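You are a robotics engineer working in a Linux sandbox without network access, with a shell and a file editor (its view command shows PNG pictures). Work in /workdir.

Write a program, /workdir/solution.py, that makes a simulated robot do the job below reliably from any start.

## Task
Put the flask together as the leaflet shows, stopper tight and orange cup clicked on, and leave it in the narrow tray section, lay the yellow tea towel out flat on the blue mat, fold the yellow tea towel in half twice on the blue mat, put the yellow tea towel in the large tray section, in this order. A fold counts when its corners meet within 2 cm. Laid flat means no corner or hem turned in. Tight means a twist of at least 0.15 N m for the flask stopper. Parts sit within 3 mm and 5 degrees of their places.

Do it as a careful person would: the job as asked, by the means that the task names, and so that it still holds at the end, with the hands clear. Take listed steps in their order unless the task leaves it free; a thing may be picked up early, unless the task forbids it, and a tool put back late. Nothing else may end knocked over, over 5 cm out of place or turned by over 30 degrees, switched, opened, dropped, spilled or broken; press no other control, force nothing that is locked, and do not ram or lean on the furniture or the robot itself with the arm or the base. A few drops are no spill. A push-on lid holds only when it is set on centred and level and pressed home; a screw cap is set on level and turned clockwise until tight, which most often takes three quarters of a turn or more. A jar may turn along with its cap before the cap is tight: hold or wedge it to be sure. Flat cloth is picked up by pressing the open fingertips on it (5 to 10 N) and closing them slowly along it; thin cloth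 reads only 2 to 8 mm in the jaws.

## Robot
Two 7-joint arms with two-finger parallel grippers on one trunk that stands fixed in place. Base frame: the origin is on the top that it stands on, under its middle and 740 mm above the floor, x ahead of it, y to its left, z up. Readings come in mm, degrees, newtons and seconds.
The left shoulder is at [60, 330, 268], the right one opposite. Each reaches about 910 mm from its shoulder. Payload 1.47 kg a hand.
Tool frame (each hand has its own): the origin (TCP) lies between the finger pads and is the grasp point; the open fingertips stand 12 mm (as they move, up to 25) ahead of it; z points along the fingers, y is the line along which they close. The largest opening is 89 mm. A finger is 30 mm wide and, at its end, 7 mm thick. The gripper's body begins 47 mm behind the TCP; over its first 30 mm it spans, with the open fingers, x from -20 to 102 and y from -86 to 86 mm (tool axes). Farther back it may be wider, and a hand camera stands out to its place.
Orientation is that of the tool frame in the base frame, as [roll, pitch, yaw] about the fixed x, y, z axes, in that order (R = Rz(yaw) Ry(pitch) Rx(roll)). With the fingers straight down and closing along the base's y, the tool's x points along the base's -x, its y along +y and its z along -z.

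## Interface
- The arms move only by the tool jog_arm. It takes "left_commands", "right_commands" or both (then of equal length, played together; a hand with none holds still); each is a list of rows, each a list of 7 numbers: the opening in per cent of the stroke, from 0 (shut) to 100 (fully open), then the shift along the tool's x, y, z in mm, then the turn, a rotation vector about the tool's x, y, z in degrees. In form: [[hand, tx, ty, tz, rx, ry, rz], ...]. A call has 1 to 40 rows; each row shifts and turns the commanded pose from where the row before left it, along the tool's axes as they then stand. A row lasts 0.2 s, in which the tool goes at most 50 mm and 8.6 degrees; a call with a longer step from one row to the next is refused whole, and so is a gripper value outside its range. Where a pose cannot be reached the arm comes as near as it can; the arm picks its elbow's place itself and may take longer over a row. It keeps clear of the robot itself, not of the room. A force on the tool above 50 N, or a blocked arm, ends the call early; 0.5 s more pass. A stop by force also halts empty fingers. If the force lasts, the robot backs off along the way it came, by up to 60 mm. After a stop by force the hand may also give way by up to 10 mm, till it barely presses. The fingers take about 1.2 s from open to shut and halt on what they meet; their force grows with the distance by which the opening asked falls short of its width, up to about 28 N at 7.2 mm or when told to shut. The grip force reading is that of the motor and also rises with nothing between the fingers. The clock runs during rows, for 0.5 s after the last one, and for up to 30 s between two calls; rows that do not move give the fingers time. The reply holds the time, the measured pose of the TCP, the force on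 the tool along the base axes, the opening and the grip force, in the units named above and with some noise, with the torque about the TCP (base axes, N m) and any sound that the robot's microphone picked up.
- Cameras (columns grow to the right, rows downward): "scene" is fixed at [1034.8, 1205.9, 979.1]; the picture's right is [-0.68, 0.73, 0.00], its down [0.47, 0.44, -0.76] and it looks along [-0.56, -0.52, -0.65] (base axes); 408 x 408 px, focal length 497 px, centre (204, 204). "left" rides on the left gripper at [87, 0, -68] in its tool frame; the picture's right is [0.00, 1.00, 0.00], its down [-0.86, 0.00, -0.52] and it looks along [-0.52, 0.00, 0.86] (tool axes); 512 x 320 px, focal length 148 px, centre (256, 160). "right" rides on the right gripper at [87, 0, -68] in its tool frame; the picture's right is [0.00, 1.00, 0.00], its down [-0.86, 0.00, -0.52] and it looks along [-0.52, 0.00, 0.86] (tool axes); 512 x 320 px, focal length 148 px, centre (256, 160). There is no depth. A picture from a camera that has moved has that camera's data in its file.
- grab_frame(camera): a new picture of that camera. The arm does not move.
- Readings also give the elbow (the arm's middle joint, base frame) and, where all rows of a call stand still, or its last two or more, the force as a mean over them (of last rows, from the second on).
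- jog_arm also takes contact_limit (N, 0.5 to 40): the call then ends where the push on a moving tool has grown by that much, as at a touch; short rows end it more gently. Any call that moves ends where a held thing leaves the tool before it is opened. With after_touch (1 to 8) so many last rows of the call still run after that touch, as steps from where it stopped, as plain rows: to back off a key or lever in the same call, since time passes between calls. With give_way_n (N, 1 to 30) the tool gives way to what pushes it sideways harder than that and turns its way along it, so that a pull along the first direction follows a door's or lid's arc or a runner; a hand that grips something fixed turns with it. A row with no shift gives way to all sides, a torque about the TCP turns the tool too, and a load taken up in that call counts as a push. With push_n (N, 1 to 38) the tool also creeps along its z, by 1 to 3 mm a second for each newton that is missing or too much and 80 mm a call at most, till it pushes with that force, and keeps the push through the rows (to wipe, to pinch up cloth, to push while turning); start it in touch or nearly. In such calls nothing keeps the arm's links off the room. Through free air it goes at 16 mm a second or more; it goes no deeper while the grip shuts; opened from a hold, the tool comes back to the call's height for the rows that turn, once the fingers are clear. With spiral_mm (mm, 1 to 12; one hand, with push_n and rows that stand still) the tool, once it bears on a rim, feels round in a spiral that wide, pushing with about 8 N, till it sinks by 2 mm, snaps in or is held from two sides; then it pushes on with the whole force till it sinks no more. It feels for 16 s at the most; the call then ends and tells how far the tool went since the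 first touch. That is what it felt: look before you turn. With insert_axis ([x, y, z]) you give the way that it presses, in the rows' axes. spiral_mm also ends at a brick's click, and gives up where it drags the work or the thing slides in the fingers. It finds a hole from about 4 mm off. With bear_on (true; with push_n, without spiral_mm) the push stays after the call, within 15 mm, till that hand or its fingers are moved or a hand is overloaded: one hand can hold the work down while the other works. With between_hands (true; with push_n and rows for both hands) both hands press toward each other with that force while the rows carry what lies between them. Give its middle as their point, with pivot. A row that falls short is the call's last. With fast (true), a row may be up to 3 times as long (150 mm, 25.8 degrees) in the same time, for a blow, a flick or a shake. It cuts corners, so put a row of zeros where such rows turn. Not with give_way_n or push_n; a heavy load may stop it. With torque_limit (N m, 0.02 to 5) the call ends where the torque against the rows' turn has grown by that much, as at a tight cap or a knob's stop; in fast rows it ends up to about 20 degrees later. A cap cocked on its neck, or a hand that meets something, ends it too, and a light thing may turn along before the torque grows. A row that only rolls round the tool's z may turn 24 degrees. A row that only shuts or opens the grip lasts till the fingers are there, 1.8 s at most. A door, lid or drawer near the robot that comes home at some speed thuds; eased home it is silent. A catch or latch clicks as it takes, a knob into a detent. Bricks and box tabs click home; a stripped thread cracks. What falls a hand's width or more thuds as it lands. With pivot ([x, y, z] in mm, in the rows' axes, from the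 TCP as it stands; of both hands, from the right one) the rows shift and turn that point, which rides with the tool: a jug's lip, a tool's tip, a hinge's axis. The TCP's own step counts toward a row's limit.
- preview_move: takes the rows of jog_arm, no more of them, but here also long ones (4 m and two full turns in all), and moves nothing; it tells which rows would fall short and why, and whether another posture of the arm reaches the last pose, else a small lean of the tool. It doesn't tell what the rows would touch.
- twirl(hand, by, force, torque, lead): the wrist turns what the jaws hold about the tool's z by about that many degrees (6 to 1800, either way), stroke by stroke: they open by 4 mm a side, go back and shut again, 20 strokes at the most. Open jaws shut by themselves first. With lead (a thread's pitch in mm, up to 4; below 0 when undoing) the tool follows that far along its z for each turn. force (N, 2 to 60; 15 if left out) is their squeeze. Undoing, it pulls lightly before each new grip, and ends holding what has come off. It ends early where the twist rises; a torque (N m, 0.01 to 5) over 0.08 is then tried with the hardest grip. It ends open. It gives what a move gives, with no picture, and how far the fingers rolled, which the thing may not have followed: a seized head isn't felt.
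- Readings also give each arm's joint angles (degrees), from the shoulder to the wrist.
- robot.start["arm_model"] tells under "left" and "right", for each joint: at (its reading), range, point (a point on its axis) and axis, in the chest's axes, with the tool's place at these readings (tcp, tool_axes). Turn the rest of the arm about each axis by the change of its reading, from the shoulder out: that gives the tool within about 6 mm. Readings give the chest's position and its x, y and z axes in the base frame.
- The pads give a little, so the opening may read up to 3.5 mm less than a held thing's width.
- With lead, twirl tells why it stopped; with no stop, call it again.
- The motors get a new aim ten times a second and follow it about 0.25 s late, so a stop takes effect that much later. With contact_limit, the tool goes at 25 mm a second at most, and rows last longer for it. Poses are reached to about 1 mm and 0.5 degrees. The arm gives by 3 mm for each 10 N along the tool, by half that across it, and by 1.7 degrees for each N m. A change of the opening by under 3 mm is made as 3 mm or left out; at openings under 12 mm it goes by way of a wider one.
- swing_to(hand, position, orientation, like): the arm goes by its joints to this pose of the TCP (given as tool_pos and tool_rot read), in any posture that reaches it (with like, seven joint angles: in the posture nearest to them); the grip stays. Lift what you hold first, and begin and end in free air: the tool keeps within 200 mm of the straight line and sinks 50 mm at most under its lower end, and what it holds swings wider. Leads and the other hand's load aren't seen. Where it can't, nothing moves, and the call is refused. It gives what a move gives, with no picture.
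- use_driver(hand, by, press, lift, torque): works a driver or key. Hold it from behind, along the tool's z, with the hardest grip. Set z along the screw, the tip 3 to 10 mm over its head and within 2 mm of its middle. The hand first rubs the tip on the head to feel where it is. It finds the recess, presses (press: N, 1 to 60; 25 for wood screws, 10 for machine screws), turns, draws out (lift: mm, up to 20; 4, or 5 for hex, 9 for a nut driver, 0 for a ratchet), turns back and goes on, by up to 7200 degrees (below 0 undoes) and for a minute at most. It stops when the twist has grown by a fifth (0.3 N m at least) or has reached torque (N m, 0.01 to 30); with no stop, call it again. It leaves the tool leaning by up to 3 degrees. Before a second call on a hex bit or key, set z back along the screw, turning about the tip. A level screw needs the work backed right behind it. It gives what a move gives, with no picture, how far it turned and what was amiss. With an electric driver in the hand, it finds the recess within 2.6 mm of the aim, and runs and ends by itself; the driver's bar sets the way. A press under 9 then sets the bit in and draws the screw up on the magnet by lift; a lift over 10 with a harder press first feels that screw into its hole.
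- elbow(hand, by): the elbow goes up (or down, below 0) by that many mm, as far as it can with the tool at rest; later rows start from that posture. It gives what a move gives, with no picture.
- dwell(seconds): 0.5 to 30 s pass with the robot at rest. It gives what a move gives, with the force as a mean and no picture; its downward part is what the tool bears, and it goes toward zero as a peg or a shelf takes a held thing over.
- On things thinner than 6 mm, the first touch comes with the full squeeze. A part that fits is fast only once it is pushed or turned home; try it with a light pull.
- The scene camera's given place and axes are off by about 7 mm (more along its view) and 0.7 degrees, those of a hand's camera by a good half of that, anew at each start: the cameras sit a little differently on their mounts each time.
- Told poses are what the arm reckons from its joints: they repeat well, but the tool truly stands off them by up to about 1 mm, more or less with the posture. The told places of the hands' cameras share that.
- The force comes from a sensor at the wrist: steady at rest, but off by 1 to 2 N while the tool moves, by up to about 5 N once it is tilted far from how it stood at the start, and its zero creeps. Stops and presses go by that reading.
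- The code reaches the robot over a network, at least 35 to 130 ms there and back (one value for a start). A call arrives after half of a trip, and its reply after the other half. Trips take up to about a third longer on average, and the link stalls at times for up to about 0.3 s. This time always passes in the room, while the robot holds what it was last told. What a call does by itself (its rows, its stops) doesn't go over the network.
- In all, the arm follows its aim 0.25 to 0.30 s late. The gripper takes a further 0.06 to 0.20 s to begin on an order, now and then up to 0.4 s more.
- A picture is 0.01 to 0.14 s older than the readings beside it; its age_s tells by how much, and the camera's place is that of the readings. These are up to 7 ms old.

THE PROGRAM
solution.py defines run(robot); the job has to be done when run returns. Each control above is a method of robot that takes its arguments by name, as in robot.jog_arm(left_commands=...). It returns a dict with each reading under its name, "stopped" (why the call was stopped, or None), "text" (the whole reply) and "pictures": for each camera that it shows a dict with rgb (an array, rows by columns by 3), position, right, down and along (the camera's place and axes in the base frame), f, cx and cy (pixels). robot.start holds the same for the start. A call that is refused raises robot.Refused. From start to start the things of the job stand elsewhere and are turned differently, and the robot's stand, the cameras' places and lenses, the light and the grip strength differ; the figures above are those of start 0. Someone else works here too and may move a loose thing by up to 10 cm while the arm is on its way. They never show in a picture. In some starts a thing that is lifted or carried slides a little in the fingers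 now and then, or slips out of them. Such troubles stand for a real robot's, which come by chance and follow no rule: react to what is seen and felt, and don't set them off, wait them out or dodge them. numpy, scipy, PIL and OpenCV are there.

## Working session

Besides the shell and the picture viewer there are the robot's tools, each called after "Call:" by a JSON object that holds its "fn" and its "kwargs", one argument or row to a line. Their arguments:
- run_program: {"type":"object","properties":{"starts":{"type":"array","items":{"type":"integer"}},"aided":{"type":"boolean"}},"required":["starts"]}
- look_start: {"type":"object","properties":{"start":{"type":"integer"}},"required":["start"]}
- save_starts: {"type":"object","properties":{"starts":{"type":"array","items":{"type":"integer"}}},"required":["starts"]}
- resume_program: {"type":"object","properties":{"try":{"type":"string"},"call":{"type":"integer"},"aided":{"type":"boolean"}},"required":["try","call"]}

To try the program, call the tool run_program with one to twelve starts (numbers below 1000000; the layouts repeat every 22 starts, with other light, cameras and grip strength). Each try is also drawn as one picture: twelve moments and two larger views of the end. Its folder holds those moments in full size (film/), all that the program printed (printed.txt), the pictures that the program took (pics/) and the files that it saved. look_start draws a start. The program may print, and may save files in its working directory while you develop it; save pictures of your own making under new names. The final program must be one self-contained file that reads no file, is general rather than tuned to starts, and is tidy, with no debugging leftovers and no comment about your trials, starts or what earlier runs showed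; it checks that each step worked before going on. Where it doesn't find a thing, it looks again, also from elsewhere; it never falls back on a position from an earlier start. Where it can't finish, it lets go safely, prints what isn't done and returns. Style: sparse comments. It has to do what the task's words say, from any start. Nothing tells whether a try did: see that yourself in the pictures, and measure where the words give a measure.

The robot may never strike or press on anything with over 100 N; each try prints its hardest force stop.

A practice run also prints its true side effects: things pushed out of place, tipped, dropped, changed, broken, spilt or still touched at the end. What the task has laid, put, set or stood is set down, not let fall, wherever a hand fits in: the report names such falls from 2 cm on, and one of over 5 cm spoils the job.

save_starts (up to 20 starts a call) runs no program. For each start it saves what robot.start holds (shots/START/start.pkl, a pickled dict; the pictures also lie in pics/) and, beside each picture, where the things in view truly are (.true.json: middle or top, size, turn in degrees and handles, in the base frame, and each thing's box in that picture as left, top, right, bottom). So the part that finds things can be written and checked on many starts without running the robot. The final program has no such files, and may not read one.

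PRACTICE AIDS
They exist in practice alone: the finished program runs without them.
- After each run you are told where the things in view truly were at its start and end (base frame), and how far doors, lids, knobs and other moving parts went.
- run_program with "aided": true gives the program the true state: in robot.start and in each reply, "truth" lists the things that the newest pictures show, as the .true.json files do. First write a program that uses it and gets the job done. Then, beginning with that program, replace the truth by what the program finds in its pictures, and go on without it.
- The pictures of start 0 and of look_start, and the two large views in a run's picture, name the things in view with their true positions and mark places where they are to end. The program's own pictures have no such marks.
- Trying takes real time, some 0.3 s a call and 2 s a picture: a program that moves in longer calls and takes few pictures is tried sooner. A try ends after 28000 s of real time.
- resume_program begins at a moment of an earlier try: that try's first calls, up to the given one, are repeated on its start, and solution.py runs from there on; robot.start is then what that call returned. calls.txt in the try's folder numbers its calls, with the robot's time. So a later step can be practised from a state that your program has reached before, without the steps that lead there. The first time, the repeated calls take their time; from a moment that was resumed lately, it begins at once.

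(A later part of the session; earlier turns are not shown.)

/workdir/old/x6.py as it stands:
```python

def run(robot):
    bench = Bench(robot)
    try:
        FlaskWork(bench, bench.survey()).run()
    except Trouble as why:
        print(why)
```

```bash
cd /workdir && cat src/h_towel.py
```

```text
# ---------------------------------------------------------------- the towel

SIDE = {LEFT: 1, RIGHT: -1}
TWISTS = range(-90, 91, 15)
STRIP = TOWEL / (2, 1)
ROUNDS = 5
PATIENCE = 2400     # seconds after which nothing new is begun


class Grasp(NamedTuple):
    pose: tuple
    opening: float
    shut: tuple = None      # the pose that the hand goes to while it shuts


class TowelWork:
    """Spreads, folds and stows the towel."""

    def __init__(self, bench):
        self.bench, self.arms, self.mat = bench, bench.arms, bench.mat
        self.middle = self.mat.centre[1] + 8
        self.far = self.mat.corner((1, 0))[0]
        self.slack = 7.0        # how much too small a flat towel may measure
        self.tried = None       # the hem that was last lifted without opening the towel

    def see(self, pos, z=3, hand=LEFT):
        """The towel's silhouette from a place, or failing that from others."""
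        for shift in (0, 0, 0), (0, 200, 60), (0, -200, 120):
            try:
                self.arms.travel(hand, np.add(pos, shift, dtype=float), down(0), over=130)
                shape = Heap(self.bench.look(hand), self.mat, z)
                tw()
                log('box', shape.box.centre.round(), shape.box.size.round(), round(shape.box.yaw), round(shape.area / TOWEL.prod(), 3))
                return shape
            except Trouble:
                continue
        raise Trouble('the towel is not in sight')

    def overview(self):
        return self.see((345, self.middle, 330))

    def measure(self, box, corners, z):
        """The flat or folded towel, seen from above corners of its box."""
        views = []
        for signs in corners:
            x, y = box.corner(signs) - (80, 20 * signs[1])
            self.arms.travel(LEFT, np.array([max(x, 150), y, 210]), down(0), over=130)
            views.append(self.bench.look(LEFT))
        sheet = Sheet(views, box, z)
        tw(); describe(sheet)
        return sheet

    def holds(self, *hands):
        return all(0.5 < self.arms.width(h) < 28 for h in hands)

    def pinch(self, grasps, force=7, rows=3):
        """Press the open fingertips on the cloth and shut them along it."""
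        arms = self.arms
        for hand, grasp in grasps.items():
            arms.grip[hand] = arms.percent(grasp.opening)
        arms.move({h: [(g.pose[0] + UP * 20, g.pose[1])] for h, g in grasps.items()}, hold=3)
        arms.move({h: [(g.pose[0] - UP * (fingers(0) - fingers(g.opening)), None)] for h, g in grasps.items()},
                  step=5, contact_limit=4)
        arms.jog({h: arms.still(h, 5) for h in grasps}, push_n=force)
        shutting = {}
        for hand, grasp in grasps.items():
            (p0, r0), (p1, r1) = grasp.pose, grasp.shut or grasp.pose
            row = np.r_[r0.T @ (p1 - p0) * (1, 1, 0), rotvec(r0.T @ r1)] / rows
            shutting[hand] = [[g, *row] for g in np.linspace(arms.grip[hand], 7, rows + 1)[1:]] + [[0] * 7]
            arms.grip[hand] = 0.0
        arms.jog(shutting, push_n=force)
        arms.shift(grasps, UP * 25, step=15, hold=2)
        log('pinch', [(h, arms.tips(h).round(), arms.width(h), near_corner(arms.tips(h)[:2])) for h in grasps])
        for hand in grasps:
            if not 1.4 < arms.width(hand) < 28:     # a mere fringe would not last
                arms.set_grip({hand: 44})

    def take(self, spots):
        """Pinch up the top layer; spots gives each hand a (point, way to go deeper in, yaw)."""
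        for extra in (0, 8, 16):
            try:
                grasps = {h: Grasp(self.arms.reach(h, at(xy + extra * inward, 6), yaw, TWISTS), 44 + extra)
                          for h, (xy, inward, yaw) in spots.items() if not (extra and self.holds(h))}
            except Trouble:
                break
            for hand, grasp in grasps.items():
                self.arms.travel(hand, grasp.pose[0] + UP * 70, grasp.pose[1], over=130)
            self.pinch(grasps)
            if self.holds(*spots):
                return True
        self.put_down()
        return False

    def take_corners(self, shape, corners):
        """Take two corners, with the fingers closing across the line between them."""
        line = heading(corners[LEFT] - corners[RIGHT])
        inward = {h: shape.inward(xy) for h, xy in corners.items()}
        return self.take({h: (xy + 28 * inward[h], inward[h], line) for h, xy in corners.items()})

    def take_tip(self, hand, shape, tip, depth=28):
        """Take one corner, so that it will point away from the other hand."""
        inward = shape.inward(tip)
        spot = tip + depth * inward
        if spot[0] > self.far + 25:
            on_table = shape.cells[shape.cells[:, 0] < self.far]
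            spot = min(on_table, key=lambda xy: dist(xy, spot), default=shape.centre)
        return self.take({hand: (spot, inward, heading(-SIDE[hand] * inward))})

    def release(self, hands, away=(0, 0), opening=40):
        self.arms.set_grip(dict.fromkeys(hands, opening))
        self.arms.shift(hands, at(away, 12), UP * 85, step=30)
        if RIGHT in hands:
            self.bench.park()

    def put_down(self):
        """Lower the shut hands and let go."""
        arms = self.arms
        shut = [h for h in BOTH if arms.grip[h] == 0]
        if shut:
            arms.move({h: [(at(np.minimum(arms.pos(h)[:2], (self.far, np.inf)), 60), None)] for h in shut}, 10,
                      contact_limit=6)
            self.release(shut)

    def lead(self, marks, span, middle=None, step=30, **options):
        """Lead both hands, a span apart across the table, through marks of (x, height)."""
        middle = self.middle if middle is None else middle
        self.arms.move({h: [self.arms.reach(h, (x, middle + side * span / 2, z), 90) for x, z in marks]
                        for h, side in SIDE.items()}, step, **options)
        for hand in BOTH:
            self.arms.tidy(hand)

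    def span(self):
        return dist(self.arms.tips(LEFT)[:2], self.arms.tips(RIGHT)[:2])

    def stretch(self, x, most, middle=None):
        """Lift both held corners and draw them apart until the cloth is taut; gives the span."""
        arms = self.arms
        span = min(self.span(), most) - 15
        arms.shift(BOTH, UP * 70)
        self.lead([(x, 300)], span, middle, hold=1)
        arms.move({h: [(arms.aim[h][0] + (0, side * (most - span) / 2, 0), None)] for h, side in SIDE.items()},
                  step=3.5, contact_limit=2)
        log('span', span, self.span(), arms.state['stopped'] is not None, arms.width(LEFT), arms.width(RIGHT))
        return self.span() - 4

    def shake(self, hands, stroke=70):
        """Swing the hanging towel so that clinging flaps fall open."""
        arms = self.arms
        rows = {h: [[0, 0, s * stroke * np.sign(arms.rot(h)[0, 1]), 0, 0, 0, 0]
                    for s in (0.5, 0, -1, 0, 1, 0, -1, 0, 1, 0, -0.5, 0, 0, 0, 0)] for h in hands}
        arms.jog(rows, {h: arms.aim[h] for h in hands}, fast=True)
        log('note shake', [arms.width(h) for h in hands])

    def lay(self, way, shake=False):
        """Hang the towel from its held hem and lay it down, going away from the robot (1) or toward it (-1)."""
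        arms = self.arms
        span = self.stretch(self.far - 67 - 90 * (way > 0), 415)
        if shake:
            self.shake(BOTH)
        if way > 0:
            marks = [(-320, 300), (-316, 245), (-200, 170), (-70, 70), (-20, 25), (2, 14)]
        else:
            marks = [(73, 300), (73, 200), (-17, 130), (-167, 50), (-247, 30), (-300, 30)]
        self.lead([(self.far + marks[0][0], marks[0][1])], span, hold=3)
        self.lead([(self.far + x, z) for x, z in marks[1:]], span, step=25)
        if way < 0:
            arms.set_grip(dict.fromkeys(BOTH, 40))
            for x, y in (-278, -6), (-345, 22):
                poses = {h: arms.reach(h, (self.far + x, self.middle + side * (span / 2 + y), 8), 90)
                         for h, side in SIDE.items()}
                arms.move({h: [(p + UP * 15 * abs(r[2, 0]), r)] for h, (p, r) in poses.items()}, 10)
        self.release(BOTH, (10 * way, 0))

    def string_out(self):
        """Hang the towel from the left hand and draw it out across the mat."""
        arms = self.arms
        start, end = np.array([self.far, self.middle - 280]), np.array([self.far - 260, self.middle + 280])
        yaw = heading(end - start)
        arms.shift([LEFT], UP * 80)
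        arms.swing(LEFT, *arms.reach(LEFT, (self.far - 140, np.clip(arms.pos(LEFT)[1], 250, 420), 555), yaw))
        self.shake([LEFT])
        if not self.holds(LEFT):
            return False
        arms.move({LEFT: [arms.reach(LEFT, at(start, 545), yaw)]}, 25, hold=5)
        marks = [(0.08, 490), (0.3, 375), (0.65, 130), (0.8, 60), (1, 24)]
        arms.move({LEFT: [arms.reach(LEFT, at(start + (end - start) * s, z), yaw) for s, z in marks]}, 35)
        return self.holds(LEFT)

    def take_diagonal(self, shape):
        """The end that trails behind a dragged cloth is a corner, and opposite a dragged corner."""
        spot = shape.farthest(shape.centre)
        for attempt in range(6):
            if not (self.take_tip(LEFT, shape, spot) and self.string_out()):
                self.put_down()
                shape = self.overview()
                spot = shape.farthest(spot)
                continue
            head = self.arms.tips(LEFT)[:2]
            shape = self.see((360, self.middle - 150, 300), hand=RIGHT)
            tail = shape.farthest(head)
            log('length', dist(head, tail), near_corner(head), near_corner(tail))
            if dist(head, tail) > 455 and tail[0] < self.far + 25 and tail[1] < 285:
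                return self.take_tip(RIGHT, shape, tail) and self.holds(LEFT)
            self.bench.park()
            self.release([LEFT])
            flaps = [c for c in shape.corners() if min(dist(c, head), dist(c, tail)) > 150]
            spot = flaps[0] if flaps and attempt % 3 == 2 else tail
        return False

    def take_long_hem(self):
        """Lay down the held diagonal, so that the other corners trail, and take both ends of a long hem."""
        span = self.stretch(self.far, 505, self.middle + 20)
        marks = [(13, 250), (-47, 210), (-187, 65), (-242, 16)]
        self.lead([(self.far + x, z) for x, z in marks], span, self.middle + 20)
        self.release(BOTH)
        shape = self.overview()
        left, right = shape.extreme((-0.5, 1)), shape.extreme((-0.5, -1))
        flaps = [c for c in shape.corners() if self.far - 140 < c[0] < self.far + 35]
        hems = [(LEFT, left, c) for c in flaps] + [(RIGHT, c, right) for c in flaps]
        hems = [(end, a, b) for end, a, b in hems if 360 < dist(a, b) < 465 and b[1] < 290]
        # the two halves overlap, and only the upper one's hem comes free when it is lifted
        on_top = [shape.runs_along((left + right) / 2 + (70, 0), heading(a - b)) - 0.35 * (end == self.tried)
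                  for end, a, b in hems]
        log('flaps', [(c, round(dist(c, left)), round(dist(c, right)), near_corner(c)) for c in flaps], on_top)
        if max(on_top, default=-1) < -0.1:
            self.tried = None
            return False
        self.tried, *ends = hems[np.argmax(on_top)]
        return self.take_corners(shape, dict(zip(BOTH, ends)))

    def unfold(self, shape):
        """Lift the towel by its top layer alone, from the mat or out of the tray, and string it out."""
        tray, toward = self.bench.tray, (1, 1)
        if tray.outside(shape.outline).min() < 15:
            shape, toward = self.see(at(tray.world((LARGE_AT, -80)), 300), 15), (1, -1)
        free = (tray.outside(TABLE.xy) > 35) | (large_section(tray).outside(TABLE.xy) < -35)
        free &= ~TABLE.within(tray.world((NARROW_AT, 0)), 140) & (TABLE.xy[..., 0] < self.far)
        depth = np.minimum(ndimage.distance_transform_edt(shape.mask) * TABLE.cell, 48)
        spot = peak(TABLE, (depth + 0.02 * TABLE.xy @ toward + 50) * (free & shape.mask))[0]
        log('note unfold', spot)
        if self.take({LEFT: (spot, np.zeros(2), 0)}):
            self.arms.rise(LEFT, 220)
            self.string_out()
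            self.release([LEFT])

    def iron(self, start, end, z):
        """Pass the shut fingertips just over the cloth, which runs out its waves and curls."""
        arms = self.arms
        yaw = wrap(heading(end - start), 180) + 90
        poses = [arms.reach(LEFT, at(xy, z), yaw - 180 * (yaw > 90 + arms.outward(LEFT, end))) for xy in (start, end)]
        (first, rot), (last, end_rot) = [(pos + UP * 15 * abs(rot[2, 0]), rot) for pos, rot in poses]
        arms.travel(LEFT, first + UP * 45, rot, over=105)
        arms.set_grip({LEFT: 0})
        arms.move({LEFT: [(first, rot), (last, end_rot), (last + UP * 50, end_rot)]}, 14)
        arms.set_grip({LEFT: 44})

    def drag(self, shifts, depth):
        """Press the open fingertips down on the cloth and slide it along."""
        arms = self.arms
        count = int(max(np.linalg.norm(shift) for shift in shifts.values()) / 6) + 3
        rows = {h: [[arms.grip[h], *(arms.rot(h).T @ at(shift, 0) / count), 0, 0, 0]] * count + arms.still(h, 2)
                for h, shift in shifts.items()}
        arms.move({h: [(arms.aim[h][0] - UP * depth, None)] for h in shifts}, step=5, contact_limit=4)
        arms.jog({h: arms.still(h, 4) for h in shifts}, push_n=6)
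        arms.jog(rows, push_n=6)
        arms.shift(shifts, UP * 90, step=30)

    def tug(self, box):
        """Drag the towel into place by its far hem, which rolls out a near hem that is tucked under."""
        log('note tug')
        sideways, shifts = np.clip(self.middle - box.corner((1, 0))[1], -60, 60), {}
        for hand, side in SIDE.items():
            pos, rot = self.arms.reach(hand, at(box.world((box.size / 2 - (48, 45)) * (1, side)), 6), 90)
            self.arms.travel(hand, pos + UP * 40, rot, over=130)
            shifts[hand] = np.clip(self.far - 4 - box.corner((1, side))[0], 10, 120), sideways + 4 * side
        self.drag(shifts, 48)
        self.bench.park()

    def smooth(self, box):
        """Draw out tucked hems and press out curled corners; gives the towel if it then lies flat on the mat."""
        self.tug(box)
        for attempt in range(3):
            sheet = self.measure(self.overview().box, [(1, 1), (-1, 1), (-1, -1), (1, -1)], 3)
            astray = self.mat.outside(sheet.outline).max() > 8
            if sheet.is_flat(self.slack) and not astray:
                return sheet
            curled = [c for c in CORNERS if sheet.gap(c) > 5]
            if attempt == 2 or not (curled or astray):
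                break
            for c in curled:
                log('note curl', c, attempt)
                if attempt:
                    self.iron(sheet.square_corner(c) - 48 * np.array(c), sheet.square_corner(c) + 13 * np.array(c), 7.5)
                else:
                    corner, yaw = sheet.square_corner(c), wrap(heading(c), 180) + 90
                    self.press_out(corner, unit(c), yaw - 180 * (yaw > 90 + self.arms.outward(LEFT, corner)), 1)
                    self.arms.set_grip({LEFT: 44})
            if astray:
                self.tug(sheet.box)
        self.slack = min(self.slack + 1, 12)
        return None

    def spread(self):
        """Lay the towel out flat; the hem that trails comes out smooth, so the two long hems take turns."""
        way, in_a_row = 1, 0
        for count in range(40):
            if self.arms.state['t'] > PATIENCE:
                break
            self.put_down()
            shape = self.overview()
            if way < 0 and shape.looks_like(TOWEL):
                flat = self.smooth(shape.box)
                if flat:
                    log('FLAT')
                    return flat
                shape = self.overview()
            nearly = shape.area > 0.7 * TOWEL.prod() and abs(shape.box.yaw) < 25
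            folded = count == 0 and shape.area > 0.88 * shape.box.size.prod() and not nearly
            if folded or self.bench.tray.outside(shape.outline).min() < 15:
                self.unfold(shape)
                continue
            if nearly and shape.box.size[1] > (370 if in_a_row < 2 else 430) and in_a_row < 6:
                way, in_a_row, self.tried = -way, in_a_row + 1, None
                held = self.take_corners(shape, {h: shape.corner((way, side)) for h, side in SIDE.items()})
            else:
                way, in_a_row = 1, 0
                held = self.take_diagonal(shape) and self.take_long_hem()
            if held:
                log('LAY', way)
                self.lay(way, shake=in_a_row == 0)
        raise Trouble('the towel could not be laid out flat')

    def fold_lengthwise(self, flat):
        """Lift the towel by its middle line, let the halves hang together, and draw it back over the table's edge."""
        log('STAGE fold1')
        hems = {h: (flat.square_corner((1, side)), flat.square_corner((-1, side))) for h, side in SIDE.items()}
        ends = {h: far + unit(near - far) * STRIP[0] for h, (far, near) in hems.items()}
        along, centre = unit(ends[LEFT] - ends[RIGHT]), (ends[LEFT] + ends[RIGHT]) / 2
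        if not self.take({h: (ends[h] - 18 * side * along, -side * along, heading(along)) for h, side in SIDE.items()}):
            return None
        span = self.span()
        self.lead([(centre[0], 160)], span, centre[1], step=25, hold=2)
        if not self.holds(*BOTH):
            return None
        self.lead([(self.far + 73, 160)], span + 4, step=25, hold=10)
        self.lead([(self.far + x, z) for x, z in [(73, 90), (-17, 55), (-119, 20), (-162, 8)]], span + 4, step=20)
        self.release(BOTH, (-15, 0), opening=30)
        shape = self.overview()
        if not shape.looks_like(STRIP):
            return None
        strip = self.measure(shape.box, [(1, 1), (1, -1)], 5)
        return strip if strip.is_strip() else None

    def take_edge(self, edge, outward, bite, lean):
        """One finger stands on the cloth while the other sweeps all its layers up against it."""
        beyond = min(14, -self.mat.outside(edge) - 11)      # a pressed finger would jam on the mat's rim
        if beyond < 4:
            return False
        openings, yaw = (bite + beyond, 6), heading(outward) + 90
        start, shut = [tips_at(at(edge + outward * (opening / 2 - bite), 8), down(yaw, -lean, heading(outward)))
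                       for opening in openings]
        self.arms.travel(LEFT, start[0] + UP * 50, start[1], over=110)
        self.pinch({LEFT: Grasp(start, openings[0], shut)}, 8, rows=6)
        return self.holds(LEFT)

    def draw(self, origin, way, marks, step=25, twist=0):
        """Lead the left hand, closing along a line, through marks of (distance along it, height)."""
        rot = down(heading(way) - 90 + twist)
        self.arms.move({LEFT: [tips_at(at(origin + way * along, z), rot) for along, z in marks]}, step, hold=1)
        return self.holds(LEFT)

    def press_out(self, end, along, yaw, floor):
        """One finger pins the layers down while the other sweeps their waves out to a point."""
        arms, openings = self.arms, np.linspace(0, 76, 7)
        pin = at(end - 74 * along, floor + 6)
        pos, rot = tips_at(pin, turn(1.5 * np.cross(at(along, 0), UP)) @ arms.reach(LEFT, pin, yaw)[1])
        arms.travel(LEFT, pos + UP * 50, rot, over=110)
        arms.set_grip({LEFT: 0})
        arms.go(LEFT, pos + UP * 15)
        arms.feel(LEFT, pos[2] - 8, 4)
        arms.push(LEFT, 7)
        log('note pinned', arms.tips(LEFT).round(1), arms.force(LEFT))
        rows = [[arms.percent(b), *(rot.T @ at(along * (b - a) / 2, fingers(b) - fingers(a))), 0, 0, 0]
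                for a, b in zip(openings, openings[1:])]
        arms.grip[LEFT] = rows[-1][0]
        arms.jog({LEFT: rows + arms.still(LEFT, 2)}, push_n=7)
        arms.shift([LEFT], UP * 50, step=20)

    def examine(self, corner, along, across, floor):
        """Look down on the folded towel's open corner."""
        self.arms.travel(LEFT, at(corner - 70 * along - 107 * across, 170), down(heading(across)), over=170)
        view = self.bench.look(LEFT)
        packet = Sheet([view], Heap(view, self.mat, floor + 7).box, floor + 7)
        tw(); describe(packet)
        return packet

    def settle(self, corner, along, across, floor):
        """Smooth the folded towel's open end; gives the towel once its corners lie together."""
        for strokes in [(0, 20)], [(30, 112), (0, 112)], [(0, 20)]:
            for back, inset in strokes:
                self.press_out(corner - back * along - inset * across, along, heading(across), floor)
            packet = self.examine(corner, along, across, floor)
            if packet.is_packet(corner):
                return packet
            if np.abs(np.sort(packet.box.size) - TOWEL / 2).max() > 45:
                break
        return None

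    def fold_across(self, strip):
        """Lay the strip's right end on its left end, open corner on open corner."""
        log('STAGE fold2')
        (across, along), bite, inset = strip.box.axes, 46, 38
        goal, near, far = (strip.square_corner(signs) for signs in [(1, 1), (-1, -1), (1, -1)])
        if not self.take_edge(far + unit(near - far) * inset, -along, bite, 5):
            return None
        line = goal - across * inset
        if not self.draw(line, along, [(-340, 90), (-230, 170), (-130, 110), (-24 - bite, 55)]):
            return None
        self.draw(line, along, [(9 - bite, 16)], 20)
        self.arms.set_grip({LEFT: 36})
        self.draw(line, along, [(24 - bite, 20), (22, 20), (32, 50), (10, 100)], 12)
        self.examine(goal, along, across, 1)  # dev
        return self.settle(goal, along, across, 1)

    def stow(self, packet):
        """Hang the folded towel from its open end, which keeps the corners together, and lay it in the tray."""
        log('STAGE stow')
        self.bench.check_tray()
        tray, (across, along), bite, inset = self.bench.tray, packet.box.axes, 68, 58
        packet = self.examine(packet.box.corner((1, 1)), along, across, 1)
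        log('VARIANT stow', VAR['lean'])
        across, along = packet.box.axes
        edge = packet.box.corner((1, 1)) - inset * across
        if not (self.take_edge(edge, along, bite, 6) and self.draw(edge, -along, [(110, 100)])
                and self.draw(edge, -along, [(150, 170), (150, 235)], twist=-14)):
            return False
        corner, along, across = tray.world((152, -76)), tray.axes[0], -tray.axes[1]
        self.lay_in(corner - inset * across, along, bite)
        self.examine(corner, along, across, TRAY_FLOOR)  # dev
        self.arms.travel(LEFT, at(tray.world((10, 0)), 65), down(tray.yaw), over=110)
        self.arms.set_grip({LEFT: 70})
        self.drag({LEFT: -22 * along}, 45)
        self.examine(corner, along, across, TRAY_FLOOR)  # dev
        self.arms.travel(LEFT, at(corner - 170 * along - 107 * across, 170), down(heading(across)), over=170); self.bench.look(LEFT)  # dev
        self.arms.swing(LEFT, *tips_at(at(corner - 15 * across - 30 * along, 45), down(heading(across), 25, heading(-across)))); self.bench.look(LEFT)  # dev
        packet = self.settle(tray.world((142, -76)), along, across, TRAY_FLOOR)
        return packet is not None and large_section(tray).outside(packet.outline).max() < 4

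    def lay_in(self, end, along, bite):
        """Lay the hanging towel in the tray and open the leaning hand, so that the held end falls forward."""
        arms, hanging, held, lean = self.arms, 212 - bite, 8 - bite, 30
        lean = VAR['lean']  # dev

        def pose(distance, z, lean=0, opening=0):
            rot = down(heading(along) + 90, lean, heading(along))
            return at(end + along * distance, TRAY_FLOOR + z) + rot @ (0, opening / 2, -fingers(opening)), rot

        arms.move({LEFT: [pose(-192, 229)]}, 30, hold=1)
        arms.move({LEFT: [pose(-200, hanging + 30)]}, 15, hold=1)
        marks = [(-204, hanging + 6), (-172, hanging - 18), (held - 54, 66, lean / 2), (held - 19, 32, lean), (held, 22, lean)]
        arms.move({LEFT: [pose(*mark) for mark in marks]}, 16, hold=1)
        self.bench.look(LEFT); log('note before', arms.width(LEFT)); tw()  # dev
        arms.grip[LEFT] = arms.percent(40)
        arms.move({LEFT: [pose(held, 22, lean, 40)]}, 3, hold=2)
        self.bench.look(LEFT); log('note open'); tw()  # dev
        arms.move({LEFT: [pose(distance, z, lean, 40) for distance, z in [(held + 14, 19), (10, 19), (10, 70)]]}, 10)

    def run(self):
        for _ in range(ROUNDS):
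            try:
                log('STAGE spread')
                strip = self.fold_lengthwise(self.spread())
                packet = strip and self.fold_across(strip)
                if packet and self.stow(packet):
                    return
            except self.arms.robot.Refused as why:
                log('note refused', why)
            finally:
                self.put_down()
        raise Trouble('the towel is not folded and in the tray')
```

```bash
cd /workdir && cat src/x6.py && cat src/r_main.py && cat src/x1.py && cat src/z_dev.py
```

```text
def run(robot):
    bench = Bench(robot); arms = bench.arms
    restore(bench, '011_start2')
    v = claim()
    w = TowelWork(bench); tray = bench.tray
    def snap(s):
        bench.look(LEFT); log('note', s, arms.width(LEFT), arms.tips(LEFT).round(1)); tw()
        c = np.array(TRUTH['yellow tea towel']['own_corners']); log('note   uvz', np.c_[tray.local(c), c[:, 2]].round().astype(int).tolist())
    box = w.overview().box
    across, along = box.axes
    packet = w.examine(box.corner((1, 1)), along, across, 1)
    across, along = packet.box.axes
    F = TRAY_FLOOR
    lean, pin, bite, inset = [(25, 175, 68, 58), (0, 180, 68, 58), (25, 190, 66, 55)][v]
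    edge = packet.box.corner((1, 1)) - inset * across
    w.take_edge(edge, along, bite, 6); w.draw(edge, -along, [(110, 100)]); w.draw(edge, -along, [(150, 170), (150, 235)], twist=-14)
    along, across = tray.axes[0], -tray.axes[1]
    origin, hanging = tray.world((pin, -76 + inset)), 212 - bite
    def pose(distance, z, lean=0, opening=0):
        rot = down(heading(along) + 90, lean, heading(along))
        return at(origin + along * distance, F + z) + rot @ (0, opening / 2, -fingers(opening)), rot
    arms.move({LEFT: [pose(-136, 229)]}, 30, hold=1)
    arms.move({LEFT: [pose(-144, hanging + 30)]}, 15, hold=1)
    marks = [(-148, hanging + 6), (-116, hanging - 18), (-54, 76, lean / 2), (-19, 48, lean), (0, 38, lean)]
    arms.move({LEFT: [pose(*mark) for mark in marks]}, 16, hold=1)
    snap('before')
    arms.grip[LEFT] = arms.percent(50)
    arms.move({LEFT: [pose(0, 38, lean, 50)]}, 5, hold=2)
    snap('open')
    arms.move({LEFT: [pose(d, z, lean, 50) for d, z in [(30, 38), (30, 90)]]}, 10)
    snap('glide')
    arms.travel(LEFT, at(tray.world((90, 0)), 200), down(tray.yaw), over=110)
    heap = Heap(bench.look(LEFT), w.mat, 13)
    crease = np.percentile(tray.local(heap.outline)[:, 0], 10)
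    log('note crease', crease)
    arms.travel(LEFT, at(tray.world((crease + 40, 0)), 65), down(tray.yaw), over=110)
    arms.set_grip({LEFT: 70})
    w.drag({LEFT: (-72 - crease) * along}, 45)
    snap('drag')
    corner = tray.world((145, -76))
    w.examine(corner, along, across, F)
    w.press_out(corner - 20 * across, along, heading(across), F)
    w.examine(corner, along, across, F)
    snap('press')


def run(robot):
    bench = Bench(robot)
    try:
        FlaskWork(bench, bench.survey()).run()
    except (Trouble, robot.Refused) as why:
        print('Flask:', why)
        return
    try:
        TowelWork(bench).run()
    except (Trouble, robot.Refused) as why:
        print('Towel:', why)


PATIENCE = 1e9
def run(robot):
    BUDGET[0] = 3300
    bench = Bench(robot)
    try:
        FlaskWork(bench, bench.survey()).run()
    except (Trouble, robot.Refused) as why:
        print('Flask:', why)
        return
    while time.time() - T0 < BUDGET[0] - 700:
        try:
            TowelWork(bench).run()
            log('DONE', round(mismatch()))
        except (Trouble, robot.Refused) as why:
            print('Towel:', why)
            break
        except TimeUp:
            break

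# ---- dev only
import time, pickle
T0 = time.time()
import os
LOG = open('trace.txt', 'a')
START = int(os.getcwd().split('start')[-1].split('_')[0]) if 'start' in os.getcwd() else 0
VAR = dict(lean=40 if START % 3 == 2 else 30)
BUDGET = [1e9]
class TimeUp(BaseException): pass
def log(*a):
    print(*a, file=LOG, flush=True)
    if a[0] in ('length', 'STAGE spread', 'LAY') and time.time() - T0 > BUDGET[0] + (200 if a[0] == 'LAY' else 0): raise TimeUp
def load_chains():
    s = pickle.load(open('/workdir/shots/1/start.pkl', 'rb'))
    return {h: Chain(s['arm_model'][h], np.array(s['chest position'])) for h in (LEFT, RIGHT)}
NCALL = [0]
def trace(arms, name, args):
    s = arms.state
    NCALL[0] += 1
    hands = [h for h in (LEFT, RIGHT) if h + '_commands' in args or args.get('hand') == h] or [LEFT, RIGHT]
    known = ('t:', 'left_', 'right_', 'chest', 'left joints allow', 'right joints allow', 'stops so far', 'hardest press', 'the left forearm leant XX')
    extra = [l for l in s['text'].split('\n') if not l.startswith(known)]
    opts = {k: v for k, v in args.items() if not k.endswith('_commands') and k not in ('hand', 'position', 'orientation', 'like')}
    line = '  [%d|%.1f|%.0f] %s %s' % (NCALL[0], s['t'], time.time() - T0, name, opts or '')
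    for h in hands:
        line += ' %s p%s r%s F%s M%s w%.1f g%.0f q%s' % (h[0].upper(), s[h + '_tool_pos'], [round(v) for v in s[h + '_tool_rot']], s[h + '_force'], s[h + '_moment'], s[h + '_grip_width'], s[h + '_grasp_force'], [round(v) for v in s[h + '_joint angles']])
    log(line.replace(', ', ','), [e[:150] for e in extra] or '')

TRUTH = {}
NPIC = [0]
def record(arms, camera, reply, tag=''):
    seen = {t['name']: t for t in reply.get('truth', [])}
    TRUTH.update(seen)
    arms.truth = TRUTH
    os.makedirs('data', exist_ok=True)
    NPIC[0] += 1
    NCALL[0] += 1
    keep = {k: v for k, v in reply.items() if k not in ('pictures', 'text', 'truth')}
    pickle.dump(dict(camera=camera, picture=reply['pictures'][camera], truth=dict(TRUTH), seen=list(seen), state=keep), open('data/%03d.pkl' % NPIC[0], 'wb'))
    log('  PIC', NPIC[0], camera, 'call', NCALL[0])
TNAME = {'strainer': 'tea strainer', 'stopper': 'flask stopper', 'flask': 'orange cup'}
def tr(part):
    t = TRUTH.get(TNAME.get(part.name, part.name))
    if t: log('   TRUTH', part.name, t['centre'], t['tilt'], t['yaw'], t['foot_top_z'])
def tw():
    t = TRUTH.get('yellow tea towel')
    if t:
        c = np.array(t['own_corners'])
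        log('   TOWEL', [[int(v) for v in k] for k in c], t['lies_open'], t['top_z'], 'd', [round(dist(c[i, :2], c[j, :2])) for i in range(4) for j in range(i)])
def near_corner(xy):
    t = TRUTH.get('yellow tea towel')
    if not t: return None
    d = [dist(c[:2], xy) for c in t['own_corners']]
    return 'c%d@%d' % (np.argmin(d), min(d))

def restore(bench, run):
    """Calibration of an earlier try, for resumed runs."""
    cache = f'/workdir/runs/{run}/bench.pkl'
    if not os.path.exists(cache):
        ds = [pickle.load(open(f'/workdir/runs/{run}/data/{k:03d}.pkl', 'rb')) for k in range(1, 9)]
        vs = [View(d['picture'], bench.lens[d['camera']]) for d in ds]
        views, others = vs[:2] + vs[5:7], vs[2:5]
        balance(views); balance(others)
        mat = calibrate(views + vs[7:], rough_mat(views), True)
        calibrate(others, mat, False)
        tray = find_tray(views)
        pickle.dump(({h: (l.mount, l.gain) for h, l in bench.lens.items()}, (mat.centre, mat.size, mat.yaw), (tray.centre, tray.size, tray.yaw)), open(cache, 'wb'))
    lens, mat, tray = pickle.load(open(cache, 'rb'))
    for h, (m, g) in lens.items():
        bench.lens[h].mount, bench.lens[h].gain = m, g
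    bench.mat, bench.tray = Box(*mat), Box(*tray)

def claim():
    """A running number, so that calls made together can try different things."""
    n = 0
    while True:
        try:
            os.mkdir(f'/workdir/viz/claim{n}')
            log('VARIANT', n, time.strftime('%H:%M:%S'))
            return n
        except FileExistsError:
            n += 1

def mismatch():
    c = TRUTH['yellow tea towel']['own_corners']
    return max(dist(a[:2], b[:2]) for a in c for b in c)

def describe(s):
    log('sheet', s.box.centre.round(), 'w %d %d l %d %d flaps %.2f gaps %s diag %s' % (*s.spans[0], *s.spans[1], s.flaps, [round(s.gap(c)) for c in CORNERS], [round(dist(s.corner((-1, k)), s.corner((1, -k)))) for k in (-1, 1)]))
```

```bash
cd /workdir && cat src/a_head.py src/b_motion.py src/c_view.py
```

```text
"""Assemble a flask, then spread, fold and stow a tea towel, with two arms."""
from itertools import product
from typing import Callable, NamedTuple

import cv2
import numpy as np
from scipy import ndimage, optimize
from scipy.spatial.transform import Rotation

BOTH = LEFT, RIGHT = 'left', 'right'
UP = np.array([0.0, 0.0, 1.0])


class Trouble(Exception):
    pass


# ---------------------------------------------------------------- geometry

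def unit(v):
    v = np.asarray(v, float)
    return v / (np.linalg.norm(v) + 1e-12)


def dist(a, b):
    return float(np.linalg.norm(np.asarray(a, float) - np.asarray(b, float)))


def at(xy, z):
    return np.array([xy[0], xy[1], z], float)


def heading(v):
    return float(np.degrees(np.arctan2(v[1], v[0])))


def direction(angle):
    return np.array([np.cos(np.radians(angle)), np.sin(np.radians(angle))])


def wrap(angle, period=360.0):
    return (angle + period / 2) % period - period / 2


def turn(rotvec):
    return Rotation.from_rotvec(rotvec, degrees=True).as_matrix()


def rotvec(matrix):
    return Rotation.from_matrix(matrix).as_rotvec(degrees=True)


def frame(z, x):
    z = unit(z)
    x = unit(np.asarray(x, float) - z * np.dot(x, z))
    return np.column_stack([x, np.cross(z, x), z])


def down(yaw, lean=0.0, toward=0.0):
    """Fingers down, camera on the side `yaw`, tips leaning by `lean` to the side `toward`."""
    return turn(at(direction(toward - 90), 0) * lean) @ frame(-UP, at(direction(yaw), 0))


# ---------------------------------------------------------------- arms

ELBOW_LIMIT = -105      # the elbows keep ahead of this x, clear of the window
LEANS = range(-40, 41, 8)


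class Chain:
    """Kinematics of one arm in the base frame."""

    def __init__(self, model, chest):
        self.zero = np.array(model['at'], float)
        self.range = np.array(model['range'], float)
        self.points = np.array(model['point'], float) + chest
        self.axes = np.array([unit(a) for a in model['axis']])
        self.tcp = np.array(model['tcp'], float) + chest
        self.tool = Rotation.from_matrix(np.array(model['tool_axes'], float).T).as_matrix()
        self.base = self.points[0, :2]
        self.sense = np.sign(self.axes[0, 2])

    def forward(self, q):
        rot, shift = np.eye(3), np.zeros(3)
        points, axes = [], []
        steps = Rotation.from_rotvec(self.axes * (q - self.zero)[:, None], degrees=True).as_matrix()
        for point, axis, step in zip(self.points, self.axes, steps):
            points.append(rot @ point + shift)
            axes.append(rot @ axis)
            shift = shift + rot @ (point - step @ point)
            rot = rot @ step
        return rot @ self.tcp + shift, rot @ self.tool, np.array(points), np.array(axes)

    def inverse(self, pos, rot):
        """Joint angles for a pose with the elbow up, or None when it is not within easy reach."""
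        wrist = pos - 200 * rot[:, 2]
        q = np.array([self.sense * heading(wrist[:2] - self.base), 0, 0, 110, 0, 70, 0], float)
        free = [0, 1, 3, 4, 5, 6]
        for count in range(60):
            p, r, points, axes = self.forward(q)
            if count == 0:
                x = r.T @ rot[:, 0]
                q[6] = heading(x) * np.sign(axes[6] @ r[:, 2])
                continue
            error = np.r_[pos - p, 200 * np.radians(rotvec(rot @ r.T))]
            if np.linalg.norm(error) < 0.5:
                q[6] = wrap(q[6])
                inside = (q > self.range[:, 0] + 6) & (q < self.range[:, 1] - 6)
                return q if inside.all() and q[3] > 30 and points[3, 0] > ELBOW_LIMIT else None
            jac = np.vstack([np.cross(axes, p - points).T, 200 * axes.T])[:, free]
            step = np.degrees(np.linalg.solve(jac.T @ jac + 100 * np.eye(6), jac.T @ error))
            q[free] += step * min(1.0, 20 / np.abs(step).max())
        return None

    def roll_between(self, q0, q1):
        rots = [self.forward(q0 + (q1 - q0) * s)[1] for s in np.linspace(0, 1, 9)]
        return sum(rotvec(a.T @ b)[2] for a, b in zip(rots, rots[1:]))


class Arms:
    """Moves the hands to poses given in the base frame."""

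    def __init__(self, robot):
        self.robot = robot
        self.state = robot.start
        chest = np.array(robot.start['chest position'], float)
        self.chain = {h: Chain(robot.start['arm_model'][h], chest) for h in (LEFT, RIGHT)} \
            if 'arm_model' in robot.start else load_chains()
        self.grip = {h: self.percent(self.width(h)) if self.width(h) > 9 else 0.0 for h in (LEFT, RIGHT)}
        self.aim = {h: (self.pos(h), self.rot(h)) for h in (LEFT, RIGHT)}

    def pos(self, hand):
        return np.array(self.state[hand + '_tool_pos'], float)

    def rot(self, hand):
        return Rotation.from_euler('xyz', self.state[hand + '_tool_rot'], degrees=True).as_matrix()

    def joints(self, hand):
        return np.array(self.state[hand + '_joint angles'], float)

    def width(self, hand):
        return float(self.state[hand + '_grip_width'])

    def force(self, hand):
        return np.array(self.state[hand + '_force'], float)

    def outward(self, hand, xy):
        return heading(np.asarray(xy)[:2] - self.chain[hand].base)

    @staticmethod
    def percent(width):
        return float(np.clip(width / 0.89, 0, 100))

    def call(self, name, aims=None, **args):
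        """Call the robot, and keep track of the poses that the next rows start from."""
        self.state = getattr(self.robot, name)(**args)
        trace(self, name, args)
        for hand, aim in (aims or {}).items():
            near = aim and dist(aim[0], self.pos(hand)) < 3 and np.abs(rotvec(aim[1].T @ self.rot(hand))).max() < 2
            self.aim[hand] = aim if near and not self.state['stopped'] else (self.pos(hand), self.rot(hand))
        return self.state

    def jog(self, rows, aims=None, **options):
        commands = {h + '_commands': [[float(v) for v in row] for row in r] for h, r in rows.items()}
        return self.call('jog_arm', aims or dict.fromkeys(rows), **commands, **options)

    def still(self, hand, count=1):
        return [[self.grip[hand], 0, 0, 0, 0, 0, 0]] * count

    def set_grip(self, widths):
        for hand, width in widths.items():
            self.grip[hand] = self.percent(width)
        return self.jog({h: self.still(h) for h in widths}, {h: self.aim[h] for h in widths})

    def leg(self, hand, start, goal, joints, around):
        """A function from 0..1 to poses, the number of rows it needs, and the joints at its end."""
        (p0, r0), (p1, r1) = start, goal
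        chain = self.chain[hand]
        swing = np.cross(UP, r0.T @ r1[:, 2])
        swing = unit(swing) * np.degrees(np.arctan2(np.linalg.norm(swing), r0[:, 2] @ r1[:, 2]))
        roll = rotvec((r0 @ turn(swing)).T @ r1)[2]
        if around or abs(roll) > 20:
            end = chain.inverse(p1, r1)
            if end is not None:
                roll += 360 * round((chain.roll_between(joints, end) - roll) / 360)
                joints = end
        a, b = p0[:2] - chain.base, p1[:2] - chain.base

        def pose(s):
            p = p0 + (p1 - p0) * s
            if around:
                radius = np.linalg.norm(a) * (1 - s) + np.linalg.norm(b) * s
                p[:2] = chain.base + radius * direction(heading(a) * (1 - s) + heading(b) * s)
            return p, r0 @ turn(swing * s) @ turn(UP * roll * s)

        marks = [pose(s)[0] for s in np.linspace(0, 1, 9)]
        length = 8 * max(dist(u, v) for u, v in zip(marks, marks[1:]))
        return pose, length, np.hypot(np.linalg.norm(swing), roll), joints

    def move(self, ways, step=45.0, around=False, hold=0, **options):
        """Lead each hand through its list of (position, orientation); the hands keep in step."""
        poses = {h: [self.aim[h]] for h in ways}
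        joints = {h: self.joints(h) for h in ways}
        for goals in zip(*ways.values()):
            legs, count = {}, 1
            for hand, (p, r) in zip(ways, goals):
                start = poses[hand][-1]
                goal = np.asarray(p, float), start[1] if r is None else r
                legs[hand], length, angle, joints[hand] = self.leg(hand, start, goal, joints[hand], around)
                count = max(count, int(np.ceil(length / step)), int(np.ceil(angle / 8.2)))
            for hand in ways:
                poses[hand] += [legs[hand](i / count) for i in range(1, count + 1)]
        rows = {h: [[self.grip[h], *(r0.T @ (p1 - p0)), *rotvec(r0.T @ r1)]
                    for (p0, r0), (p1, r1) in zip(way, way[1:])] + self.still(h, hold)
                for h, way in poses.items()}
        for first in range(0, len(rows[next(iter(rows))]), 40):
            aims = {h: way[:first + 41][-1] for h, way in poses.items()}
            self.jog({h: r[first:first + 40] for h, r in rows.items()}, aims, **options)
            if self.state['stopped']:
                return False
        return all(dist(self.pos(h), poses[h][-1][0]) < 8 for h in ways)

    def go(self, hand, pos, rot=None, **options):
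        return self.move({hand: [(pos, rot)]}, **options)

    def rise(self, hand, z):
        if self.pos(hand)[2] < z - 3:
            self.go(hand, at(self.aim[hand][0], z))

    def swing(self, hand, pos, rot):
        """Go by the joints to a pose, ending with the elbow up."""
        pos = np.asarray(pos, float)
        like = self.chain[hand].inverse(pos, rot)
        if like is None:
            raise Trouble(f'the {hand} hand does not reach {pos.round()}')
        pitch = -np.arcsin(np.clip(rot[2, 0], -1, 1))
        yaw = np.arctan2(rot[1, 0], rot[0, 0]) if np.hypot(*rot[:2, 0]) > 1e-6 else 0.0
        rest = (turn(UP * np.degrees(yaw)) @ turn([0, np.degrees(pitch), 0])).T @ rot
        angles = np.degrees([np.arctan2(rest[2, 1], rest[1, 1]), pitch, yaw])
        self.call('swing_to', {hand: (pos, rot)}, hand=hand, position=pos.tolist(), orientation=angles.tolist(),
                  like=like.tolist())

    def tidy(self, hand):
        """Bring a drifted elbow back up."""
        if abs(self.joints(hand)[2]) > 25 or self.state[hand + '_elbow'][0] < ELBOW_LIMIT:
            self.call('elbow', {hand: self.aim[hand]}, hand=hand, by=150)

    def travel(self, hand, pos, rot, over):
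        """Go to a pose, crossing the table no lower than `over`."""
        if dist(self.pos(hand)[:2], pos[:2]) < 20:
            over = 0
        self.rise(hand, over)
        self.swing(hand, at(pos, max(over, pos[2])), rot)
        if over > pos[2]:
            self.go(hand, pos, hold=1)

    def reach(self, hand, tips, yaw, twists=(0,)):
        """A pose with the shut fingertips at a point, closing level, leaning as little as the reach allows."""
        for lean, twist in sorted(product(LEANS, twists), key=lambda c: 2 * abs(c[0]) + abs(c[1])):
            pose = tips_at(tips, down(yaw + twist, lean, yaw + twist))
            if self.chain[hand].inverse(*pose) is not None:
                return pose
        raise Trouble(f'the {hand} hand does not reach {np.round(tips)}')

    def shift(self, hands, *steps, **options):
        """Move hands by steps from where they truly are, which after a push is not where they were sent."""
        self.move({h: [(self.pos(h) + s, None) for s in np.cumsum(steps, axis=0)] for h in hands}, **options)
        self.aim.update({h: (self.pos(h), self.rot(h)) for h in hands})

    def feel(self, hand, z, limit=3, step=5):
        """Go straight down to z, or to the first touch; tell whether there was one."""
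        self.go(hand, at(self.aim[hand][0], z), step=step, contact_limit=limit)
        return bool(self.state['stopped'])

    def push(self, hand, force, **options):
        return self.jog({hand: self.still(hand, 5)}, push_n=force, **options)

    def tips(self, hand):
        return self.pos(hand) + self.rot(hand)[:, 2] * fingers(self.width(hand))

    def picture(self, camera):
        reply = self.robot.grab_frame(camera=camera)
        record(self, camera, reply)
        return reply['pictures'][camera]


def fingers(width):
    """How far the fingertips stand ahead of the TCP at an opening."""
    return float(np.interp(width, [25, 40, 58, 75, 89], [25, 24, 21, 17, 12]))


def tips_at(point, rot):
    return np.asarray(point, float) - rot[:, 2] * fingers(0), rot


# ---------------------------------------------------------------- pictures

class Lens:
    """What has been learnt about one hand camera: its mounting error and its colour cast."""

    def __init__(self):
        self.mount = np.zeros(6)
        self.gain = np.ones(3)


class View:
    """A picture with its pinhole camera."""

    def __init__(self, picture, lens):
        self.lens = lens
        self.rgb = np.asarray(picture['rgb'], np.float32)
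        self.told_origin = np.array(picture['position'], float)
        self.told_axes = np.array([picture['right'], picture['down'], picture['along']], float)
        self.f = float(picture['f'])
        self.centre = np.array([picture['cx'], picture['cy']], float) - 0.5

    def pose(self):
        return self.told_origin + self.lens.mount[:3] @ self.told_axes, turn(self.lens.mount[3:]) @ self.told_axes

    def project(self, points):
        origin, axes = self.pose()
        local = (np.asarray(points, float) - origin) @ axes.T
        return self.centre + self.f * local[..., :2] / np.maximum(local[..., 2:], 1e-3)

    def on_plane(self, pixels, z):
        origin, axes = self.pose()
        flat = (np.asarray(pixels, float) - self.centre) / self.f
        ray = np.concatenate([flat, np.ones_like(flat[..., :1])], -1) @ axes
        return origin + ray * (z - origin[2]) / ray[..., 2:]

    def sample(self, points):
        """Balanced colours at a 2-d array of points, and which points are seen past the gripper."""
        pixels = self.project(points).astype(np.float32)
        colours = cv2.remap(self.rgb, pixels[..., 0], pixels[..., 1], cv2.INTER_LINEAR,
                            borderMode=cv2.BORDER_REPLICATE)
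        across, below = np.moveaxis(np.abs(pixels - (self.centre[0], 0)), -1, 0)
        slope = (below - self.centre[1]) / self.f
        gripper = (slope > 0.11) & (across / self.f < 0.42 + 1.15 * slope)
        seen = (across < self.centre[0] - 1) & (pixels[..., 1] > 1) & (slope < 0.72) & ~gripper
        return (colours + 6) * self.lens.gain, seen


class Grid:
    """A level raster of points in the base frame."""

    def __init__(self, low, high, cell):
        self.low, self.cell = np.array(low[:2], float), cell
        self.xy = np.stack(np.meshgrid(*[np.arange(a, b, cell) for a, b in zip(self.low, high)], indexing='ij'), -1)

    def points(self, z):
        return np.dstack([self.xy, np.full(self.xy.shape[:2], float(z))])

    def place(self, index):
        return self.low + self.cell * np.asarray(index, float)

    def within(self, xy, radius):
        return np.linalg.norm(self.xy - np.asarray(xy)[:2], axis=-1) < radius

    def outline(self, mask):
        """The boundary of the largest patch of a mask, in mm."""
        contours = cv2.findContours(mask.astype(np.uint8), cv2.RETR_EXTERNAL, cv2.CHAIN_APPROX_NONE)[0]
        if not contours:
            return np.zeros((0, 2))
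        return self.place(max(contours, key=cv2.contourArea)[:, 0, ::-1])


TABLE = Grid((60, -60), (540, 980), 2.0)


def chroma(colours):
    """Red over blue and red over green, as logarithms."""
    logs = np.log(colours)
    return logs[..., 0] - logs[..., 2], logs[..., 0] - logs[..., 1]


def disc(radius):
    return cv2.getStructuringElement(cv2.MORPH_ELLIPSE, (2 * radius + 1, 2 * radius + 1))


def morph(mask, operation, radius):
    return cv2.morphologyEx(mask.astype(np.uint8), operation, disc(radius)) > 0


class Box:
    """A rectangle on the table; its first side runs nearest to the x axis."""

    def __init__(self, centre, size, yaw):
        self.centre, self.size, self.yaw = np.array(centre, float), np.array(size, float), float(yaw)
        self.axes = np.array([direction(yaw), direction(yaw + 90)])

    @classmethod
    def around(cls, points):
        centre, size, yaw = cv2.minAreaRect(np.asarray(points, np.float32))
        quarters = round(yaw / 90)
        return cls(centre, size[::-1] if quarters % 2 else size, yaw - 90 * quarters)

    def local(self, xy):
        return (np.asarray(xy)[..., :2] - self.centre) @ self.axes.T

    def world(self, local):
        return self.centre + np.asarray(local, float) @ self.axes

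    def outside(self, xy):
        return np.max(np.abs(self.local(xy)) - self.size / 2, axis=-1)

    def corner(self, signs):
        return self.world(self.size / 2 * signs)


def balance(views):
    """Set the camera's gains so that the commonest near-grey, the table top, comes out grey."""
    tints = []
    for view in views:
        colours, seen = view.sample(TABLE.points(0))
        tints.append(np.dstack(chroma(cv2.blur(colours, (5, 5))))[seen])
    counts, warm, red = np.histogram2d(*np.concatenate(tints).T, bins=60, range=[(-0.3, 0.3)] * 2)
    i, j = np.unravel_index(np.argmax(ndimage.gaussian_filter(counts, 1.5)), counts.shape)
    gain = np.array([0, red[j] + 0.005, warm[i] + 0.005])
    views[0].lens.gain *= np.exp(gain - gain.mean())


def vote(views, test, z=0, grid=TABLE):
    """For each cell, the share of the views seeing it whose colour there passes a test."""
    passed, seen_by = 0, 0
    for view in views:
        colours, seen = view.sample(grid.points(z))
        passed = passed + (seen & test(*chroma(cv2.blur(colours, (3, 3)))))
        seen_by = seen_by + seen
    return passed / np.maximum(seen_by, 1)


def is_yellow(warm, red):
    return (warm > 0.55) & (red < 0.42 * warm) & (red > 0)


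MAT_SIZE = np.array([400.0, 510.0])


def rough_mat(views):
    """The blue patch, at the degree of blueness that gives it the mat's size."""
    towel, boxes = vote(views, is_yellow) > 0.3, []
    for level in np.arange(0.12, 0.4, 0.04):
        blue = vote(views, lambda warm, red: (warm < -level) & (warm < red - level / 2)) > 0.4
        mask = morph(blue | towel, cv2.MORPH_CLOSE, 5) & (TABLE.xy[..., 0] < 490)
        outline = TABLE.outline(morph(mask, cv2.MORPH_OPEN, 20))
        if len(outline) > 400:
            boxes.append(Box.around(outline))
    mat = min(boxes, key=lambda box: dist(box.size, MAT_SIZE + 10), default=None)
    if mat is None or dist(mat.size, MAT_SIZE) > 50:
        raise Trouble('the mat is not in sight')
    return mat


def mat_edges(view, mat, reach):
    """Pixels where blue meets grey along the mat's sides, each with its axis and side."""
    found = []
    steps = np.linspace(-reach, reach, 41)
    for axis, side in ((0, 1), (0, -1), (1, 1), (1, -1)):
        along = np.arange(-mat.size[1 - axis] / 2 + 15, mat.size[1 - axis] / 2 - 15, 2.0)
        local = np.zeros((len(along), len(steps), 2))
        local[..., axis] = side * (mat.size[axis] / 2 + steps)
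        local[..., 1 - axis] = along[:, None]
        points = np.dstack([mat.world(local), np.ones(local.shape[:2])])
        colours, seen = view.sample(points)
        colours = ndimage.uniform_filter1d(colours, 7, axis=0)
        warm, red = chroma(colours)
        for row in range(3, len(along) - 3, 5):
            inner, outer = np.median(warm[row, :8]), np.median(warm[row, -8:])
            if not seen[row].all() or inner > outer - 0.22 or abs(outer) > 0.2 or np.abs(red[row, -8:]).max() > 0.11:
                continue
            if warm[row].max() > outer + 0.12 or np.ptp(np.log(colours[row, -8:, 1])) > 0.2:
                continue
            level = colours[row, :, 2] - colours[row, :, 0]
            step = np.argmin(np.convolve(level, [1] * 4 + [-1] * 4, 'valid')[4:-4]) + 8
            high, low = level[step - 8:step - 4].mean(), level[step + 4:step + 8].mean()
            if high - low > 6:
                place = step - 4.5 + np.sum((level[step - 4:step + 4] - low) / (high - low))
                point = points[row, 0] + (points[row, 1] - points[row, 0]) * place
                found.append([*view.project(point), axis, side])
    return np.array(found).reshape(-1, 4)


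def calibrate(views, mat, learn_mat):
    """Fit the camera's mounting, and the mat if asked, so that the mat's sides agree in all views."""
    lens = views[0].lens
    for reach in (30, 14, 10):
        edges = [mat_edges(view, mat, reach) for view in views]
        known = np.r_[mat.centre, mat.size, mat.yaw]

        def misfit(guess):
            lens.mount = guess[:6]
            box = Box(guess[6:8], guess[8:10], guess[10])
            errors = [guess[:3] / 8, guess[3:6] / 0.8, (guess[6:] - known) * (0.02 if learn_mat else 50)]
            for view, found in zip(views, edges):
                points = view.on_plane(found[:, :2], 1)
                axis = found[:, 2].astype(int)
                gap = box.local(points)[np.arange(len(axis)), axis] * found[:, 3] - box.size[axis] / 2
                errors.append(gap * 300 / np.linalg.norm(points - view.told_origin, axis=1))
            return np.concatenate(errors)

        fit = optimize.least_squares(misfit, np.r_[lens.mount, known], loss='soft_l1', f_scale=0.7, diff_step=None)
        lens.mount = fit.x[:6]
        mat = Box(fit.x[6:8], fit.x[8:10], fit.x[10])
        log('calib', reach, [len(e) for e in edges], lens.mount.round(2), fit.x[6:].round(1), np.median(np.abs(fit.fun)).round(2))
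    return mat
```

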